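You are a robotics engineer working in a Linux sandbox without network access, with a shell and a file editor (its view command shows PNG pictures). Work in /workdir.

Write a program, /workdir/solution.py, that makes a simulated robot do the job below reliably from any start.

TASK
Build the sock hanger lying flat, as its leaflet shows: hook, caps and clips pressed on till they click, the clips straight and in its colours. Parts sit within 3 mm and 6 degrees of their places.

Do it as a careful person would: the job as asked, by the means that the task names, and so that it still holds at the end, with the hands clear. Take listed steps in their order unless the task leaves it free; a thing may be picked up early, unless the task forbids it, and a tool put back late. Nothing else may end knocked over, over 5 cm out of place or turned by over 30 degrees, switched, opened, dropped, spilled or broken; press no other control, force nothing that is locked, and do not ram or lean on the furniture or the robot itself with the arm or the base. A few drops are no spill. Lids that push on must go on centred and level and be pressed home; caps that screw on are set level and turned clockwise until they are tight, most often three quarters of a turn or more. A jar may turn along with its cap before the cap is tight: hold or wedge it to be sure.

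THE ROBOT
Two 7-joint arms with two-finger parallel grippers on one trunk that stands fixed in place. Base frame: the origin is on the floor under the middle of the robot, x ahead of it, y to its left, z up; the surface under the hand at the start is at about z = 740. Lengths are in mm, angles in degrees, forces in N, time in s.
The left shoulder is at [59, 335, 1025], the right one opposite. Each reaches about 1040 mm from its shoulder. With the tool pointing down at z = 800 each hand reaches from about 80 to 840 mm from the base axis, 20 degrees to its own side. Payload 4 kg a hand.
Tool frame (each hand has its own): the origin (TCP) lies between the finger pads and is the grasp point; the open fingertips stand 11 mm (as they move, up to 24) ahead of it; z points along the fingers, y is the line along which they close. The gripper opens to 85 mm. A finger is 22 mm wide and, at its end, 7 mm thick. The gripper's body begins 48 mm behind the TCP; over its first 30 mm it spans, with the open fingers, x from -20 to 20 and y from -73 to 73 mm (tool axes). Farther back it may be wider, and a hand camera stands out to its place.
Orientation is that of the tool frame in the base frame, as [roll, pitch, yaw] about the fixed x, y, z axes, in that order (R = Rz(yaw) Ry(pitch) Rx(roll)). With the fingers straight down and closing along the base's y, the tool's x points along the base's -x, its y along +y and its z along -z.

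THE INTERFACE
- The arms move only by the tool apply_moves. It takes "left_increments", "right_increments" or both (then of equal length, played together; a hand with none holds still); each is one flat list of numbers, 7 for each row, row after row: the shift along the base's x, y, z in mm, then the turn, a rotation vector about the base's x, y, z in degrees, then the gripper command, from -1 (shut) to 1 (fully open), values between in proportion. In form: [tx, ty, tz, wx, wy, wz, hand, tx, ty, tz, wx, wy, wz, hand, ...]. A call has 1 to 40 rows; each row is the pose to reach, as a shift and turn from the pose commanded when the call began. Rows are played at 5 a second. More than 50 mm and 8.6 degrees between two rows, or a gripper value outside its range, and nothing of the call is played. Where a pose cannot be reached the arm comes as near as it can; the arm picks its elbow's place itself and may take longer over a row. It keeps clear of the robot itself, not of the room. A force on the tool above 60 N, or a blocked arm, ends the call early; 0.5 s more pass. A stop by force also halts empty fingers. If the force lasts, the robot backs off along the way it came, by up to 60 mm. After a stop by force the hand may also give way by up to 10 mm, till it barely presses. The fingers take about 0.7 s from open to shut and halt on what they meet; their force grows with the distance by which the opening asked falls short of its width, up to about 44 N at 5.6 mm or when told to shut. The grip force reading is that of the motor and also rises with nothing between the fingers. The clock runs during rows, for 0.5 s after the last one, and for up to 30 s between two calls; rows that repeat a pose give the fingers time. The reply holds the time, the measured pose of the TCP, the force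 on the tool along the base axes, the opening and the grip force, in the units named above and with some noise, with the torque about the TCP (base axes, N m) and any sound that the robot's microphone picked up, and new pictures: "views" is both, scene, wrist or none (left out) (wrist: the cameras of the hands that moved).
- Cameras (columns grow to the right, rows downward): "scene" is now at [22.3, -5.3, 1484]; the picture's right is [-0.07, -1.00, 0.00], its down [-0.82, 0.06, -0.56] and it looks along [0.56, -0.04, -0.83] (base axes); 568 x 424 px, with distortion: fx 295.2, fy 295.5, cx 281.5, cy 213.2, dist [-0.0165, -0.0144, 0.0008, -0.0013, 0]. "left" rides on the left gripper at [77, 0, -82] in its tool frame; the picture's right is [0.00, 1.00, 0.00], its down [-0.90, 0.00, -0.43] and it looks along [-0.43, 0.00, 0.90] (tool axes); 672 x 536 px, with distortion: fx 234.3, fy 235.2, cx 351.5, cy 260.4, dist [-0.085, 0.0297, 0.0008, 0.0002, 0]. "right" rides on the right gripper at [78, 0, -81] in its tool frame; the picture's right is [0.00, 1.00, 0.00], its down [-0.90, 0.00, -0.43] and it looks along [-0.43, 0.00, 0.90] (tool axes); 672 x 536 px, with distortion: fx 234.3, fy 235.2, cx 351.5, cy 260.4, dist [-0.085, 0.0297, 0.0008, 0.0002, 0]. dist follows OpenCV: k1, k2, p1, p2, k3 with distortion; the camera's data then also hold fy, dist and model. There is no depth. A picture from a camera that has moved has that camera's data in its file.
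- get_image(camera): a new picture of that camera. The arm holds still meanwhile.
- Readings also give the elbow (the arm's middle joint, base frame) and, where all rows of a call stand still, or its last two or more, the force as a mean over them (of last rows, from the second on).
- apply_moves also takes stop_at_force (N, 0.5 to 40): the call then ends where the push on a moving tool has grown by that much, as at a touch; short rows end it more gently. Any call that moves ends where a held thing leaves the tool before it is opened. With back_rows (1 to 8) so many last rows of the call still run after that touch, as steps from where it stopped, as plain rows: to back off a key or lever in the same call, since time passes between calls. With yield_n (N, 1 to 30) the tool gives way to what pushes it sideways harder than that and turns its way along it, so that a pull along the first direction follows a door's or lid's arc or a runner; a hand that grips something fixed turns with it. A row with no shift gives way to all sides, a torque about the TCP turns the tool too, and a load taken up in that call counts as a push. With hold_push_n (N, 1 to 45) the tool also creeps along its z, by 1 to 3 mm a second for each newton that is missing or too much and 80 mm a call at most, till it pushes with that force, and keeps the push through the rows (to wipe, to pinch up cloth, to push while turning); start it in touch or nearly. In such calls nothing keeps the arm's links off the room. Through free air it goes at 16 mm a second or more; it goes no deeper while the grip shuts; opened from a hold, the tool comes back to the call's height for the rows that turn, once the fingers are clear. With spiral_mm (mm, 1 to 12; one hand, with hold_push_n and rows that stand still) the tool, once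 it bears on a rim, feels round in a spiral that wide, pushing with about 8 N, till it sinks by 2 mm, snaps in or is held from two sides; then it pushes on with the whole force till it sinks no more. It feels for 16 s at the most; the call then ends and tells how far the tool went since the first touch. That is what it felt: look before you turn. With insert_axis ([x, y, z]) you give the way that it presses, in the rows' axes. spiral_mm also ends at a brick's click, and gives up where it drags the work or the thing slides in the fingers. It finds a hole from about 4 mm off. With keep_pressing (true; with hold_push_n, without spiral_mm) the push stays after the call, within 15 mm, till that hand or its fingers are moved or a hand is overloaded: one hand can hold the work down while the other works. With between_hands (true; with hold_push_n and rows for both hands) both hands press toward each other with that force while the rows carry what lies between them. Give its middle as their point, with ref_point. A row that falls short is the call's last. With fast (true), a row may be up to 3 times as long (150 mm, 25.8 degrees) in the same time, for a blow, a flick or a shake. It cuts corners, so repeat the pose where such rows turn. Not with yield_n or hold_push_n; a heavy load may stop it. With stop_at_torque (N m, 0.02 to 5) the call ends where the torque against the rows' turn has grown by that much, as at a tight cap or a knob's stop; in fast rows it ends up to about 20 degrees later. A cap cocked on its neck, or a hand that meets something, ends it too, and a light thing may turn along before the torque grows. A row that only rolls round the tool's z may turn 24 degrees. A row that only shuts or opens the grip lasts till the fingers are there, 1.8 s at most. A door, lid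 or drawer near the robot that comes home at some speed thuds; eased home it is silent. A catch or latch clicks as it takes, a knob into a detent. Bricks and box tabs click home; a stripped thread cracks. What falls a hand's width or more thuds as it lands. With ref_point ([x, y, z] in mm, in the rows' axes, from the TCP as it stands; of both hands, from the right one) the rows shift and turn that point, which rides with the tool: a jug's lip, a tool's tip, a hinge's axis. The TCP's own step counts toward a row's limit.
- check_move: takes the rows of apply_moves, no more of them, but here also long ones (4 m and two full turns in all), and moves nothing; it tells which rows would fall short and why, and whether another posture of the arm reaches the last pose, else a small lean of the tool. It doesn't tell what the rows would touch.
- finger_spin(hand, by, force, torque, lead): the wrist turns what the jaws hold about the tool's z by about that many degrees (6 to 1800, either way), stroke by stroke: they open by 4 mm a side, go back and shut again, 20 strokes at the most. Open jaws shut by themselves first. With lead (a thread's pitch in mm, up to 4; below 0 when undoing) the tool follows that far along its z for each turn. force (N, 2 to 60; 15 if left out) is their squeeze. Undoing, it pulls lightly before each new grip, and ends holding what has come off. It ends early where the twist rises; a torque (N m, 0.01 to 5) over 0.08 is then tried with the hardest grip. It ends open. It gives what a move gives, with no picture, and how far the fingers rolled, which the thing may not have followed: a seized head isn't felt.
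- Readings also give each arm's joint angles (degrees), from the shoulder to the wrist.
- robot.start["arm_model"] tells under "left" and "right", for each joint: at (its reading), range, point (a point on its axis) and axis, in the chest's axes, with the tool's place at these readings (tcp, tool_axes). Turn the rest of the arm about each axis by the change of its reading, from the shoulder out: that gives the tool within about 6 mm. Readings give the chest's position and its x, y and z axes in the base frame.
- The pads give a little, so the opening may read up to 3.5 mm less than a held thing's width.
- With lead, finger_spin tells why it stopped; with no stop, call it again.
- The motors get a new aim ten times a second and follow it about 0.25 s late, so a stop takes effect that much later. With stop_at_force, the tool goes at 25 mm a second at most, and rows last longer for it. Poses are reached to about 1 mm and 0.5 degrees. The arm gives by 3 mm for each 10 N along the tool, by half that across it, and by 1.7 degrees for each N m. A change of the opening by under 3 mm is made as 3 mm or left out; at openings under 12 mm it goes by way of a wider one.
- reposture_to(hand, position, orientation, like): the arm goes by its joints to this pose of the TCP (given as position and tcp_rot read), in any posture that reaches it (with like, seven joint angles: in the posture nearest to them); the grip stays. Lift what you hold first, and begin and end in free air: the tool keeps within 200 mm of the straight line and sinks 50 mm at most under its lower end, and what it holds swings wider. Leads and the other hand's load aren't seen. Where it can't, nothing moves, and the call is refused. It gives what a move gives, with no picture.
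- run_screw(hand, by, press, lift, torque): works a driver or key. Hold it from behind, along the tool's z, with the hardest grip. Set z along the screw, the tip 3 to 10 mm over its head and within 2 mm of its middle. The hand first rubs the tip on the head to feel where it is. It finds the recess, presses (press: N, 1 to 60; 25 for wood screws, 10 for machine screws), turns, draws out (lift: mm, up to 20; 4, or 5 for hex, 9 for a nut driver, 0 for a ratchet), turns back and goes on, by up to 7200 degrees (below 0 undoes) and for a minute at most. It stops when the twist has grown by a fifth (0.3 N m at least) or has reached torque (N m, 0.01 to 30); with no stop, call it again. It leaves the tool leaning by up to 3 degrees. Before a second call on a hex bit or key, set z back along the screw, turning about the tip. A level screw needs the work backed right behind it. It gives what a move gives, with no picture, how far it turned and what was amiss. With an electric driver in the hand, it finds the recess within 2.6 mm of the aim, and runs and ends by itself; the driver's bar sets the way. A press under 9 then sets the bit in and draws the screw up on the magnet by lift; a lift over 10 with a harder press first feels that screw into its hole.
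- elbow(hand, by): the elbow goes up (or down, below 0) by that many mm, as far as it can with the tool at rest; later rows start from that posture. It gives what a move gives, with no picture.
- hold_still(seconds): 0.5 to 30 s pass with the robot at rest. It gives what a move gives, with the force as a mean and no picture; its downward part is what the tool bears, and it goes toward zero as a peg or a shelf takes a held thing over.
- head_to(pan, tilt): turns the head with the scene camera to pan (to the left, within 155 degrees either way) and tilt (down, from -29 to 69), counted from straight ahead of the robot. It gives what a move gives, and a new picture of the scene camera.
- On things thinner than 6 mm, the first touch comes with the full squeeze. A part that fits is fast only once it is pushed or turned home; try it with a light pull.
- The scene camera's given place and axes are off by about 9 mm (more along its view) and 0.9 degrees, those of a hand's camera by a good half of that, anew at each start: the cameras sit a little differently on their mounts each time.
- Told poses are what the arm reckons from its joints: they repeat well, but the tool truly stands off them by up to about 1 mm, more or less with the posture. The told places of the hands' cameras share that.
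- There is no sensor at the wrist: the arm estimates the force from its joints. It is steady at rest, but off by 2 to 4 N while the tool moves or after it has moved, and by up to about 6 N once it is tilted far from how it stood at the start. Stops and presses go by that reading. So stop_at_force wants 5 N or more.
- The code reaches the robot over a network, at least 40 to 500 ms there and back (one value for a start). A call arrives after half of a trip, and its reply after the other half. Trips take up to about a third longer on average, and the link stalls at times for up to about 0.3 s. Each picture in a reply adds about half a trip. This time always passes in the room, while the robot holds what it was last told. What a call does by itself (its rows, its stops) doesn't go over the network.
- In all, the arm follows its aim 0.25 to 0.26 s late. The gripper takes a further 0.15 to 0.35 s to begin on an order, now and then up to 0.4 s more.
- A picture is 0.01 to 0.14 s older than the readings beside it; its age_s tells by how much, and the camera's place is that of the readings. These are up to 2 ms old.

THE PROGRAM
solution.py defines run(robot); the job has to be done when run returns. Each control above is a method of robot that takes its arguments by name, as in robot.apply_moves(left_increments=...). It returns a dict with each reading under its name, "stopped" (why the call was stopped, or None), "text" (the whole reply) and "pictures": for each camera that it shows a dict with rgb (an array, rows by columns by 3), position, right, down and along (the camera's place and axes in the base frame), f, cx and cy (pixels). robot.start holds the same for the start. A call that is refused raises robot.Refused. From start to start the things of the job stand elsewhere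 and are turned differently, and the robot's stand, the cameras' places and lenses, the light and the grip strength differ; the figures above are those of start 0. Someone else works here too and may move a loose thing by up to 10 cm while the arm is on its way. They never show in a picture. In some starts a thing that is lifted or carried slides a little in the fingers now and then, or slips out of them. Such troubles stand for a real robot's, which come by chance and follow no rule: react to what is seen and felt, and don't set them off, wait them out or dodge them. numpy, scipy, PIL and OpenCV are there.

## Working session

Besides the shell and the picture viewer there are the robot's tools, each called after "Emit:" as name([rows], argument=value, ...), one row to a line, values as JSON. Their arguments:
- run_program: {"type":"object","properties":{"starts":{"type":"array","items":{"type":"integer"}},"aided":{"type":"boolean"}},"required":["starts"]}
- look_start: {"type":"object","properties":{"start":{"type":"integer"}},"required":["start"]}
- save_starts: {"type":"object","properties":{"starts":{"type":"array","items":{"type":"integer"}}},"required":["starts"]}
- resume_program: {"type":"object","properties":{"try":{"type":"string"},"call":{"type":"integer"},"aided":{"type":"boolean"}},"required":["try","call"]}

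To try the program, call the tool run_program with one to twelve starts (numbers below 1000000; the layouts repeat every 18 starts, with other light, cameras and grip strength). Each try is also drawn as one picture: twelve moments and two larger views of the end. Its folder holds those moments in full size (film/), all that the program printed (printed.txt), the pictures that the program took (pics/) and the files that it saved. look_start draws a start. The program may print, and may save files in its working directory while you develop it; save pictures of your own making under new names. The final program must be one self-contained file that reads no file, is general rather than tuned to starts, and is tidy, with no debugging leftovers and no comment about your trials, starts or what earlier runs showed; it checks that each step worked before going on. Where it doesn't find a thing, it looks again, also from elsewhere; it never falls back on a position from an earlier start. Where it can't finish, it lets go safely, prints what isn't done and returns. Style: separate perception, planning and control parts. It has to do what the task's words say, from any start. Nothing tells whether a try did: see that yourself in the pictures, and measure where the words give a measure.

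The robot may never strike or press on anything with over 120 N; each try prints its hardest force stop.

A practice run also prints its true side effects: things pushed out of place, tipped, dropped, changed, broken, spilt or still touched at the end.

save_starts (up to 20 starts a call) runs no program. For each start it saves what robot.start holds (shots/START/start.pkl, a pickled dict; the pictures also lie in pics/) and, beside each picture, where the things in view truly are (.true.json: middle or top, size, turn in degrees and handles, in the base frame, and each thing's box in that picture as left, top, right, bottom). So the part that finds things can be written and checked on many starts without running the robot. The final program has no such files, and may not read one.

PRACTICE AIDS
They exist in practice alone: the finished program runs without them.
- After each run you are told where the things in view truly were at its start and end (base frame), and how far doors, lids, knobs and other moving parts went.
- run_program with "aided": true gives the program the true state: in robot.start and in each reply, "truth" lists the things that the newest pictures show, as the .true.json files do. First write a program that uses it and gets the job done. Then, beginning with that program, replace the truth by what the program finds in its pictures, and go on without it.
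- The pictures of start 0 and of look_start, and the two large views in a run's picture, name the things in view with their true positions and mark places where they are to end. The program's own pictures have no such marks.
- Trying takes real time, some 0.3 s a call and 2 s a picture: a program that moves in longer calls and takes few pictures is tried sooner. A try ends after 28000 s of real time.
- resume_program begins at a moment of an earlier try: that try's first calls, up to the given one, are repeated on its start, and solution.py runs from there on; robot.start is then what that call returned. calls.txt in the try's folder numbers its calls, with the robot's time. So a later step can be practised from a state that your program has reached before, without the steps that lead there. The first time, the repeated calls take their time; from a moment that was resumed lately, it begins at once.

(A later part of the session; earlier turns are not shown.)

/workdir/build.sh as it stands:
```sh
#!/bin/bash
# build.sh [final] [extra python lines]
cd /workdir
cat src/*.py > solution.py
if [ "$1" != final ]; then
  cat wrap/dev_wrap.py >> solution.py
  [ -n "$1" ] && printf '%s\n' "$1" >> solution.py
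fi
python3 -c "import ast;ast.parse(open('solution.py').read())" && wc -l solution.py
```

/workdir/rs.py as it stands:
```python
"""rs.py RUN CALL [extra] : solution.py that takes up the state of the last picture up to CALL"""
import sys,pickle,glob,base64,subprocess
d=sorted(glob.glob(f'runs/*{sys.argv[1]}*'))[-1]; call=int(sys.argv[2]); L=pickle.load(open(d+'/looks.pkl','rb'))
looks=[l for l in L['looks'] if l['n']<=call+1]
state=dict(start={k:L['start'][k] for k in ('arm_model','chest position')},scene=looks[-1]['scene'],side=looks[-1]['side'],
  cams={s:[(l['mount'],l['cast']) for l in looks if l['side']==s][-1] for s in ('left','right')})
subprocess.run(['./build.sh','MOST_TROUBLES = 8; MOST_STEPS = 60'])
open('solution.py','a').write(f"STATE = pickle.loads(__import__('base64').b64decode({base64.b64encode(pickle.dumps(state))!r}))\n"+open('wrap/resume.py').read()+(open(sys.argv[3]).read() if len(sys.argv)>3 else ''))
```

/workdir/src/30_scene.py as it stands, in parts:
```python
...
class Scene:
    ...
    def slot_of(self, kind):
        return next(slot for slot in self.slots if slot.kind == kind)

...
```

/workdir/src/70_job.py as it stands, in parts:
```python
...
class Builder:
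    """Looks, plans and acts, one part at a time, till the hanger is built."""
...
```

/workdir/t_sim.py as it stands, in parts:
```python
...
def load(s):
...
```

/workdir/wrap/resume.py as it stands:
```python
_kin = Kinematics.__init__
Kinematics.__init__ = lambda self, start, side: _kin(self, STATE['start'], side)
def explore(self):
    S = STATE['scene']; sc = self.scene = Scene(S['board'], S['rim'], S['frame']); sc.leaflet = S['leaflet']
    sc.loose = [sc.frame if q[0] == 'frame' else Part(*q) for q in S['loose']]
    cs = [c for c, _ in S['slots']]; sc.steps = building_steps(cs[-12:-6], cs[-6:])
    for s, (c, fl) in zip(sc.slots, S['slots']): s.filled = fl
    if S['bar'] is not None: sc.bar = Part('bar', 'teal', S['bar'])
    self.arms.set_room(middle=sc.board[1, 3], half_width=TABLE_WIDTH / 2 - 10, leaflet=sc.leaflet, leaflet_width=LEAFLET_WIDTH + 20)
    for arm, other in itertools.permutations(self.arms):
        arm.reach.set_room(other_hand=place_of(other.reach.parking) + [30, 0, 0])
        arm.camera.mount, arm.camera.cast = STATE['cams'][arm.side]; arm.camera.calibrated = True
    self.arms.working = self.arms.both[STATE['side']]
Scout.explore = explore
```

```bash
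cd /workdir && ./lg 043_start75 168 215; echo; ./lg 043_start78 224 240;  echo; ./lg 043_start79 192 203; echo; ./lg 043_start80 168 180
```

```text
< next_plan Plan(right G(teal hook r0 [709.2 -295.8 748.7 h66.0] s0.75 tool[708.3 -297.9 781.7 y66.0 p12.0 r-0.0] w15.0 o31.0) -> <the hook>) (0.0s)
> look_at teal hook r0 [709.2 -295.8 748.7 h66.0] s0.75 65.96
 #84 178s r 10 [722.5 -264.6 837.7 y65.8 p12.1 r-0.1] F [-1. 1. 3.] w85.1
 #85 picture 086_right
 observe view86 [ 727.11 -255.6 755.66] 110 (0.9s)
 fresh teal hook r0 [708.5 -296.6 748.7 h65.2] s0.85 moved [-0.65 -0.82 0. ]
< next_plan Plan(right G(teal hook r0 [708.5 -296.6 748.7 h65.2] s0.85 tool[707.6 -298.7 781.7 y65.2 p12.0 r-0.0] w15.0 o31.0) -> <the hook>) (0.0s)
> pick G(teal hook r0 [708.5 -296.6 748.7 h65.2] s0.85 tool[707.6 -298.7 781.7 y65.2 p12.0 r-0.0] w15.0 o31.0)
 #86 181s r 5 [707.5 -298.7 806.3 y65.4 p12.1 r-0.0] F [-0. 1. 2.] w31.2
 #87 184s r 8 [707.4 -298.2 781.0 y65.4 p12.1 r-0.0] F [-0. -0. 2.] w31.2 s8
 #88 185s r 1 [707.4 -298.2 781.3 y64.9 p12.1 r-0.0] F [-0. 0. 3.] w14.7
 #89 187s r 6 [707.8 -297.9 823.1 y64.9 p12.1 r-0.0] F [1. 1. 2.] w14.7
> mount <the hook>
 #90 191s r 13 [627.0 85.5 803.8 y-0.3 p11.8 r0.2] F [-1. 1. 0.] w14.7
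 #91 picture 092_right
 held teal hook r0 [629.3 85.6 770.7 h0.6 t1.4] s0.69 moved [ 0.56 -0.04 -0.45] [-0.49 -1.64 0.57]
 track frame 0.96 [640.8 85.6 748.7 h0.1] moved [-0.1 -0.5 0.0 h-0.0]
 #92 193s r 5 [686.5 85.2 803.5 y-0.6 p10.5 r0.4] F [0. 1. 1.] w14.7
 > thread [687.2 85.5 792.8 y-0.9 p10.5 r0.5] [687.2 85.5 781.8 y-0.9 p10.5 r0.5] 3
 #93 194s r 2 [687.6 85.4 791.6 y-1.1 p10.5 r0.4] F [0. 0. 1.] w14.7
 #94 196s r 8 [687.5 86.1 784.5 y-1.1 p10.6 r0.5] F [0. 1. 4.] w14.7 s8
 < thread True (0.0s)
 #95 198s r 1 [687.3 85.9 784.4 y-1.1 p10.5 r0.4] F [-0. 0. 1.] w23.5
 #96 200s r 6 [687.5 86.0 814.4 y-1.1 p10.5 r0.4] F [-1. 0. 1.] w23.5
 > press_with_fingertips <the hook>
 #97 202s r 3 [688.2 85.1 879.0 y-1.1 p10.6 r0.4] F [1. 0. 2.] w23.5
 #98 204s r reposture_to [688.4 84.6 878.8 y-1.1 p10.5 r0.4] F [-0. -1. 1.] w23.5
 #99 208s r 16 [249.3 -381.8 1000.3 y-0.2 p0.2 r-0.1] F [1. 0. 1.] w23.5
 #100 212s l 14 [701.8 85.6 815.8 y0.1 p9.8 r0.3] F [-0. -1. 0.] w85.1
 #101 213s l 1 [701.7 85.9 815.8 y0.1 p9.8 r0.3] F [-0. -1. 0.] w85.1
 #102 picture 103_left
 track frame 0.96 [641.2 85.3 748.7 h0.2] moved [0.4 -0.3 0.0 h0.1]
 seat the hook [-0.0 0.2 0.0 h-0.1]
 #103 215s l 1 [701.7 85.9 815.7 y0.1 p9.8 r0.3] F [-0. -1. 0.] w0.0
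 #104 217s l 3 [703.1 85.4 800.0 y0.2 p10.2 r-0.1] F [-0. -0. 1.] w0.0
 #105 218s l 5 [702.7 85.4 799.6 y0.2 p10.2 r-0.1] F [-1. -2. 1.] w0.0
 #106 221s l 11 [703.3 85.2 789.2 y-0.3 p10.2 r-0.1] F [-2. 1. 7.] w0.0 s8
 > press [695.69 85.47 762.66]
 #107 224s l 8 [703.4 85.1 788.6 y-0.1 p9.7 r-0.1] F [-2. 0. 33.] w0.0 H32
 #108 226s l 8 [704.6 85.4 787.8 y-0.1 p9.6 r-0.1] F [-1. 1. 47.] w0.0 H45 STOP locked HEARD snap
 > fill <the hook> teal hook r0 [688.8 85.7 748.7 h0.1] s0.85
 #109 228s l 3 [703.4 85.1 814.8 y-0.1 p9.6 r-0.1] F [ 0. -1. -0.] w0.0
 #110 230s l 1 [703.4 85.1 814.5 y-0.1 p9.6 r-0.0] F [ 0. -1. -0.] w85.1
 #111 picture 112_left
 track frame 0.96 [641.9 85.3 748.7 h0.1] moved [0.7 -0.1 0.0 h-0.0]
 seat the hook [0.3 0.1 0.0 h0.0]

< next_plan Plan(left G(teal hook r0 [543.0 -102.4 h60.1] s0.81 tool[541.0 -105.9 782.6 y60.1 p20.0 r-0.0] w15.0 o31.0) -> <the hook>) (0.0s)
> look_at teal hook r0 [543.0 -102.4 h60.1] s0.81 60.06
 #114 239s l 3 [579.5 -38.6 880.7 y-119.8 p44.1 r-0.1] F [-1. -0. 1.] w85.2
 #115 240s l reposture_to [579.4 -38.6 880.3 y-119.8 p44.1 r-0.1] F [ 0. -0. 0.] w85.2
 #116 246s l 24 [562.2 -69.0 844.0 y40.1 p15.7 r0.0] F [ 0. -1. 1.] w85.2
 #117 247s l 4 [559.9 -73.2 838.5 y60.1 p12.1 r-0.0] F [ 2. 0. -1.] w85.2
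 #118 picture 119_left
 observe view119 [564.95 -64.3 755.98] 110 (1.2s)
 fresh teal hook r0 [542.7 -103.6 h60.0] s0.87 moved [-0.31 -1.18 -0. ]
< next_plan Plan(left G(teal hook r0 [542.7 -103.6 h60.0] s0.87 tool[540.7 -107.1 782.6 y60.0 p20.0 r-0.0] w15.0 o31.0) -> <the hook>) (0.0s)
> pick G(teal hook r0 [542.7 -103.6 h60.0] s0.87 tool[540.7 -107.1 782.6 y60.0 p20.0 r-0.0] w15.0 o31.0)
 #119 250s l 2 [559.6 -72.9 880.7 y60.0 p12.1 r-0.2] F [ 0. 0. -2.] w31.2
 #120 254s l reposture_to [559.9 -72.3 880.4 y60.0 p11.9 r-0.1] F [ 1. -2. 0.] w31.2
 #121 256s l 6 [540.8 -107.8 807.2 y60.3 p20.2 r-0.2] F [-2. -1. 0.] w31.2
 #122 258s l 8 [540.2 -106.9 782.1 y60.3 p20.2 r-0.2] F [ 0. -1. -1.] w31.2 s8

< next_plan Plan(right G(teal hook r0 [517.5 -194.4 748.8 h0.6] s0.78 tool[515.2 -194.4 781.9 y0.6 p12.0 r-0.0] w15.0 o31.0) -> <the hook>) (0.0s)
> look_at teal hook r0 [517.5 -194.4 748.8 h0.6] s0.78 0.63
 #102 200s r 4 [551.2 -194.5 838.1 y0.9 p12.3 r-0.3] F [ 1. 1. -2.] w85.1
 #103 picture 104_right
 observe view104 [ 561.5 -193.88 755.85] 110 (2.1s)
 fresh teal hook r0 [517.7 -194.4 748.8 h0.4] s0.83 moved [ 0.22 -0.08 0. ]
< next_plan Plan(right G(teal hook r0 [517.7 -194.4 748.8 h0.4] s0.83 tool[515.4 -194.5 781.9 y0.4 p12.0 r-0.0] w15.0 o31.0) -> <the hook>) (0.0s)
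> pick G(teal hook r0 [517.7 -194.4 748.8 h0.4] s0.83 tool[515.4 -194.5 781.9 y0.4 p12.0 r-0.0] w15.0 o31.0)
 #104 204s r 5 [515.4 -194.6 805.6 y0.4 p12.1 r0.1] F [-0. 1. -1.] w31.2
 #105 206s r 7 [515.5 -194.5 782.1 y0.4 p12.1 r-0.0] F [ 0. -0. 0.] w31.2 s8

< next_plan Plan(right G(teal hook r0 [764.1 -150.6 740.3 h90.4] s0.84 tool[764.1 -152.9 773.3 y90.4 p12.0 r-0.0] w15.0 o31.0) -> <the hook>) (0.1s)
> look_at teal hook r0 [764.1 -150.6 740.3 h90.4] s0.84 90.38
 #82 158s r 14 [750.3 -121.6 826.9 y91.3 p15.2 r-9.6] F [ 1. -1. 1.] w84.8
 #83 picture 084_right
 observe view84 [ 763.81 -106.63 747.26] 110 (1.1s)
 fresh teal hook r0 [764.3 -150.7 740.3 h90.1] s0.84 moved [ 0.16 -0.07 0. ]
< next_plan Plan(right G(teal hook r0 [764.3 -150.7 740.3 h90.1] s0.84 tool[764.3 -153.0 773.3 y90.1 p12.0 r-0.0] w15.0 o31.0) -> <the hook>) (0.0s)
> pick G(teal hook r0 [764.3 -150.7 740.3 h90.1] s0.84 tool[764.3 -153.0 773.3 y90.1 p12.0 r-0.0] w15.0 o31.0)
 #84 161s r 6 [763.8 -152.7 797.7 y90.1 p12.1 r0.1] F [-1. -2. -0.] w30.8
 #85 163s r 8 [764.6 -152.7 773.1 y90.1 p12.1 r0.1] F [-1. -1. 1.] w30.8 s8
 #86 165s r 1 [764.7 -152.7 773.4 y90.1 p12.1 r0.1] F [-1. -1. 1.] w14.8
```

```bash
cd /workdir && cat > tx/tillhook.py <<'E'
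_step = Builder.step
def step(self):
    if self.scene.slot_of('hook').filled:
        print('HOOK askew', self.scene.slot_of('hook').askew); return True
    return _step(self)
Builder.step = step
Builder.undone = lambda self: []
E
python3 rs.py 043_start75 85 tx/tillhook.py
```

```text
2836 solution.py
```

Emit:
resume_program(try="043_start75", call=85)

```text
start 75: the program ran to its end; ended at 232 s after 28 calls; force stops 0; side effects: none; picture: runs/048_start75/film.png
truly, at the start (base frame, mm): white hanger frame middle [666.0, 85.0, 760.0], turned -90.0 degrees; teal hanger bar middle [488.0, 124.0, 760.0], turned -89.0 degrees; grey hanger link middle [763.0, 501.0, 755.0], turned 147.0 degrees; grey hanger link middle [850.0, -178.0, 746.0], turned -66.0 degrees; teal hanger hook middle [725.0, -259.0, 756.0], turned -23.0 degrees; black press cap middle [807.0, 179.0, 746.0], turned -172.0 degrees; black press cap middle [730.0, 288.0, 755.0], turned 8.0 degrees; black press cap middle [663.0, -229.0, 755.0], turned -169.0 degrees; black press cap middle [808.0, -357.0, 746.0], turned -81.0 degrees; red hanger clip middle [457.0, 415.0, 756.0], turned -1.0 degrees; yellow hanger clip middle [546.0, 152.0, 756.0], turned 158.0 degrees; blue hanger clip middle [636.0, 312.0, 756.0], turned 123.0 degrees; blue hanger clip middle [498.0, -137.0, 756.0], turned -77.0 degrees; yellow hanger clip middle [441.0, -331.0, 756.0], turned -133.0 degrees; red hanger clip middle [580.0, 460.0, 756.0], turned -90.0 degrees; blue hanger clip middle [493.0, -77.0, 756.0], turned 106.0 degrees
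truly, at the end (base frame, mm): white hanger frame middle [668.0, 86.0, 760.0], turned -90.0 degrees; teal hanger bar middle [488.0, 124.0, 760.0], turned -89.0 degrees; grey hanger link middle [763.0, 501.0, 755.0], turned 147.0 degrees; grey hanger link middle [850.0, -178.0, 746.0], turned -66.0 degrees; teal hanger hook middle [725.0, 86.0, 756.0], turned -90.0 degrees; black press cap middle [807.0, 179.0, 746.0], turned -172.0 degrees; black press cap middle [730.0, 288.0, 755.0], turned 8.0 degrees; black press cap middle [663.0, -229.0, 755.0], turned -169.0 degrees; black press cap middle [808.0, -357.0, 746.0], turned -81.0 degrees; red hanger clip middle [457.0, 415.0, 756.0], turned -1.0 degrees; yellow hanger clip middle [609.0, -119.0, 756.0], turned -90.0 degrees; blue hanger clip middle [636.0, 312.0, 756.0], turned 123.0 degrees; blue hanger clip middle [498.0, -137.0, 756.0], turned -77.0 degrees; yellow hanger clip middle [441.0, -331.0, 756.0], turned -133.0 degrees; red hanger clip middle [580.0, 460.0, 756.0], turned -90.0 degrees; blue hanger clip middle [547.0, -179.0, 756.0], turned -89.0 degrees
HOOK askew -0.2910282161939407
The sock hanger is built.
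```

```bash
cd /workdir && ./lg 048_start75 25 70 | cut -c1-150; python3 rs.py 043_start80 83 tx/tillhook.py
```

```text
 #12 200s r 1 [687.8 85.9 784.5 y-0.7 p11.0 r0.6] F [-2. -0. 3.] w23.5
 #13 202s r 6 [688.0 85.7 813.6 y-0.7 p11.1 r0.7] F [ 1. -0. 2.] w23.5
 > press_with_fingertips <the hook>
 #14 206s r 16 [249.4 -385.2 998.5 y0.2 p-0.0 r-0.3] F [-0. 3. 1.] w23.5
 #15 210s l 14 [703.7 85.7 814.9 y-0.2 p3.9 r0.2] F [-0. 0. 0.] w85.1
 #16 210s l 1 [703.8 85.8 815.0 y-0.2 p4.0 r0.2] F [-0. 0. 0.] w85.1
 #17 picture 018_left
 track frame 0.92 [642.1 88.8 748.7 h0.9] moved [1.2 2.9 0.0 h0.8]
 seat the hook [-0.1 -0.3 0.0 h-0.2]
 #18 212s l 1 [703.8 85.8 815.0 y-0.2 p4.0 r0.2] F [-0. 0. 0.] w0.0
 #19 214s l 3 [706.1 89.5 800.0 y1.0 p4.2 r-0.1] F [ 0. -0. 1.] w0.0
 #20 216s l 5 [705.3 90.1 798.5 y1.0 p4.2 r-0.1] F [0. 0. 0.] w0.0
 #21 218s l 11 [706.3 89.4 788.0 y0.5 p4.0 r0.1] F [-1. -0. 6.] w0.0 s8
 > press [696.17 89.7 762.66]
 #22 221s l 8 [706.6 89.5 787.5 y0.6 p3.9 r-0.4] F [-1. 0. 32.] w0.0 H32
 #23 224s l 8 [707.6 89.8 787.0 y0.6 p3.6 r-0.5] F [-0. -0. 47.] w0.0 H45 STOP locked HEARD snap
 > fill <the hook> teal hook r0 [688.9 86.0 748.7 h0.1] s0.86
 #24 225s l 3 [707.4 89.5 813.5 y0.6 p3.8 r-0.5] F [ 0. -0. -0.] w0.0
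 #25 227s l 1 [707.3 89.6 813.2 y0.6 p3.8 r-0.5] F [ 1. -0. -0.] w85.1
 #26 picture 027_left
 track frame 0.93 [642.7 88.6 748.7 h1.0] moved [0.6 -0.3 0.0 h0.1]
 seat the hook [0.3 -0.2 0.0 h-0.3]
> set_down
#27 228s l 2 [707.3 89.6 815.7 y0.6 p3.8 r-0.5] F [ 1. -0. -0.] w85.1
#28 232s l 14 [249.3 399.8 999.0 y-0.2 p-0.1 r0.1] F [ 0. -1. 0.] w85.1
END 28 calls 232.1 s; cpu 2
2836 solution.py
```

Emit:
resume_program(try="043_start80", call=83)

```text
start 80: the program ran to its end; ended at 215 s after 30 calls; force stops 0; side effects: none; picture: runs/049_start80/film.png
truly, at the start (base frame, mm): white hanger frame middle [615.0, 85.0, 760.0], turned -90.0 degrees; teal hanger bar middle [429.0, 85.0, 760.0], turned -90.0 degrees; grey hanger link middle [715.0, 518.0, 755.0], turned -49.0 degrees; grey hanger link middle [889.0, -176.0, 746.0], turned 50.0 degrees; teal hanger hook middle [739.0, -117.0, 754.0], turned -5.0 degrees; black press cap middle [705.0, 324.0, 755.0], turned -147.0 degrees; black press cap middle [621.0, 492.0, 755.0], turned 2.0 degrees; black press cap middle [661.0, -201.0, 755.0], turned -111.0 degrees; black press cap middle [618.0, -281.0, 755.0], turned 113.0 degrees; red hanger clip middle [527.0, 458.0, 756.0], turned 101.0 degrees; yellow hanger clip middle [417.0, -115.0, 756.0], turned 111.0 degrees; blue hanger clip middle [393.0, 304.0, 757.0], turned -84.0 degrees; blue hanger clip middle [530.0, -265.0, 756.0], turned 33.0 degrees; yellow hanger clip middle [450.0, -381.0, 749.0], turned -2.0 degrees; red hanger clip middle [408.0, 538.0, 747.0], turned -80.0 degrees; blue hanger clip middle [543.0, -162.0, 756.0], turned 125.0 degrees
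truly, at the end (base frame, mm): white hanger frame middle [616.0, 86.0, 760.0], turned -90.0 degrees; teal hanger bar middle [430.0, 85.0, 760.0], turned -90.0 degrees; grey hanger link middle [715.0, 518.0, 755.0], turned -49.0 degrees; grey hanger link middle [889.0, -176.0, 746.0], turned 50.0 degrees; teal hanger hook middle [674.0, 86.0, 756.0], turned -90.0 degrees; black press cap middle [705.0, 324.0, 755.0], turned -147.0 degrees; black press cap middle [621.0, 492.0, 755.0], turned 2.0 degrees; black press cap middle [661.0, -201.0, 755.0], turned -111.0 degrees; black press cap middle [618.0, -281.0, 755.0], turned 113.0 degrees; red hanger clip middle [527.0, 458.0, 756.0], turned 102.0 degrees; yellow hanger clip middle [417.0, -115.0, 756.0], turned 111.0 degrees; blue hanger clip middle [392.0, 304.0, 757.0], turned -84.0 degrees; blue hanger clip middle [530.0, -265.0, 756.0], turned 33.0 degrees; yellow hanger clip middle [450.0, -381.0, 749.0], turned -2.0 degrees; red hanger clip middle [408.0, 538.0, 747.0], turned -80.0 degrees; blue hanger clip middle [543.0, -162.0, 756.0], turned 125.0 degrees
HOOK askew 0.14747920174318943
The sock hanger is built.
```

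```bash
cd /workdir && python3 - <<'E'
import pickle,numpy as np
L=pickle.load(open('runs/043_start75/looks.pkl','rb'))
for l in L['looks']:
    if l['side']=='left' and l['n']<115: print(l['n'],np.round(l['mount'][:3,3],2))
E
./lg 049_start80 22 70 | cut -c1-150; python3 rs.py 043_start78 118 tx/tillhook.py
```

```text
7 [0. 0. 0.]
10 [0. 0. 0.]
12 [0. 0. 0.]
14 [0. 0. 0.]
16 [0. 0. 0.]
18 [0. 0. 0.]
20 [0. 0. 0.]
22 [0. 0. 0.]
103 [ 3.72  0.77 -1.06]
112 [ 3.72  0.77 -1.06]
114 [ 3.72  0.77 -1.06]
 held teal hook r0 [578.9 84.1 771.6 h0.3 t2.0] s0.74 moved [ 1.1 -0.42 0.75] [ 0.01 -2.31 0.26]
 track frame 0.96 [590.4 84.6 h0.1] moved [0.0 0.0 0.0 h-0.0]
 #13 185s r 5 [635.5 84.7 804.8 y-0.3 p10.2 r-0.1] F [-1. -2. -0.] w14.8
 > thread [636.2 85.1 793.3 y-0.6 p9.9 r-0.0] [636.2 85.1 782.3 y-0.6 p9.9 r-0.0] 3
 #14 186s r 2 [636.4 85.3 792.6 y-0.6 p9.8 r0.1] F [ 0. -1. -1.] w14.8
 #15 188s r 9 [636.6 85.4 784.6 y-0.6 p10.1 r0.1] F [-2. -2. 4.] w14.8 s8
 < thread True (0.0s)
 #16 190s r 1 [636.6 85.3 784.6 y-0.6 p10.1 r0.1] F [-1. -1. 0.] w23.6
 #17 192s r 6 [636.3 84.9 814.8 y-0.6 p10.0 r-0.0] F [ 0. -3. -1.] w23.6
 > press_with_fingertips <the hook>
 #18 193s r 2 [652.9 85.1 814.5 y-0.0 p3.8 r-0.1] F [ 1. 0. -1.] w23.6
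 #19 195s r 1 [653.2 84.9 814.9 y-0.0 p3.8 r-0.0] F [-0. 1. -1.] w85.2
 #20 picture 021_right
 track frame 0.92 [590.3 84.6 h-0.2] moved [-0.0 -0.0 0.0 h-0.3]
 seat the hook [0.1 0.3 0.0 h0.2]
 #21 197s r 1 [653.2 84.9 814.9 y-0.0 p3.8 r-0.0] F [-0. 1. -1.] w0.0
 #22 199s r 3 [654.0 83.9 799.8 y-0.0 p3.8 r-0.0] F [ 1. -0. 0.] w0.0
 #23 202s r 12 [654.0 84.3 788.8 y-0.0 p3.8 r-0.1] F [-0. -2. 3.] w0.0 s8 STOP es on the row's line, as far along as the tool got
 > press [644.4 84.39 763.26]
 #24 204s r 8 [654.1 84.3 788.5 y0.0 p3.8 r0.4] F [ 0. -2. 30.] w0.0 H32
 #25 207s r 8 [654.6 84.6 787.6 y0.1 p4.0 r0.6] F [-1. -2. 47.] w0.0 H45 STOP locked HEARD snap
 > fill <the hook> teal hook r0 [638.4 84.7 h0.1] s0.84
 #26 208s r 3 [654.5 84.0 815.6 y0.1 p4.1 r0.5] F [ 1. -3. -0.] w0.0
 #27 210s r 1 [654.5 84.0 815.3 y0.1 p4.0 r0.5] F [ 1. -3. -1.] w85.2
 #28 picture 029_right
 track frame 0.92 [590.9 85.2 h-0.1] moved [0.6 0.6 0.0 h0.1]
 seat the hook [0.0 0.1 0.0 h0.1]
> set_down
#29 211s r 2 [654.5 84.0 815.3 y0.1 p4.0 r0.5] F [ 1. -3. -1.] w85.2
#30 215s r 16 [249.8 -385.4 999.7 y-0.1 p0.3 r-0.0] F [-0. -3. -1.] w85.2
END 30 calls 214.8 s; cpu 2
2836 solution.py
```

Emit:
resume_program(try="043_start78", call=118)

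```text
start 78: the program ran to its end; ended at 328 s after 42 calls; force stops 0; side effects: none; picture: runs/050_start78/film.png
truly, at the start (base frame, mm): white hanger frame middle [715.0, -65.0, 760.0], turned -90.0 degrees; teal hanger bar middle [459.0, -10.0, 753.0], turned -91.0 degrees; grey hanger link middle [751.0, 179.0, 755.0], turned -156.0 degrees; grey hanger link middle [783.0, -471.0, 755.0], turned 34.0 degrees; teal hanger hook middle [808.0, -151.0, 756.0], turned 31.0 degrees; black press cap middle [842.0, -46.0, 748.0], turned -92.0 degrees; black press cap middle [742.0, 387.0, 746.0], turned 175.0 degrees; black press cap middle [746.0, -394.0, 755.0], turned -37.0 degrees; black press cap middle [712.0, -257.0, 755.0], turned -26.0 degrees; red hanger clip middle [601.0, 39.0, 756.0], turned 86.0 degrees; yellow hanger clip middle [506.0, -283.0, 756.0], turned 85.0 degrees; blue hanger clip middle [540.0, 378.0, 756.0], turned 1.0 degrees; blue hanger clip middle [648.0, -396.0, 756.0], turned -88.0 degrees; yellow hanger clip middle [615.0, -489.0, 756.0], turned 129.0 degrees; red hanger clip middle [627.0, 94.0, 756.0], turned 93.0 degrees; blue hanger clip middle [594.0, -300.0, 756.0], turned -15.0 degrees
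truly, at the end (base frame, mm): white hanger frame middle [717.0, -64.0, 760.0], turned -90.0 degrees; teal hanger bar middle [459.0, -10.0, 753.0], turned -91.0 degrees; grey hanger link middle [751.0, 179.0, 755.0], turned -155.0 degrees; grey hanger link middle [783.0, -471.0, 755.0], turned 34.0 degrees; teal hanger hook middle [775.0, -64.0, 756.0], turned -90.0 degrees; black press cap middle [842.0, -46.0, 748.0], turned -92.0 degrees; black press cap middle [742.0, 387.0, 746.0], turned 175.0 degrees; black press cap middle [746.0, -394.0, 755.0], turned -37.0 degrees; black press cap middle [712.0, -257.0, 755.0], turned -26.0 degrees; red hanger clip middle [654.0, -325.0, 756.0], turned -61.0 degrees; yellow hanger clip middle [506.0, -283.0, 756.0], turned 85.0 degrees; blue hanger clip middle [540.0, 378.0, 756.0], turned 1.0 degrees; blue hanger clip middle [648.0, -396.0, 756.0], turned -88.0 degrees; yellow hanger clip middle [615.0, -489.0, 756.0], turned 129.0 degrees; red hanger clip middle [525.0, 122.0, 756.0], turned 30.0 degrees; blue hanger clip middle [594.0, -300.0, 756.0], turned -15.0 degrees
HOOK askew 0.4301742598489261
The sock hanger is built.
```

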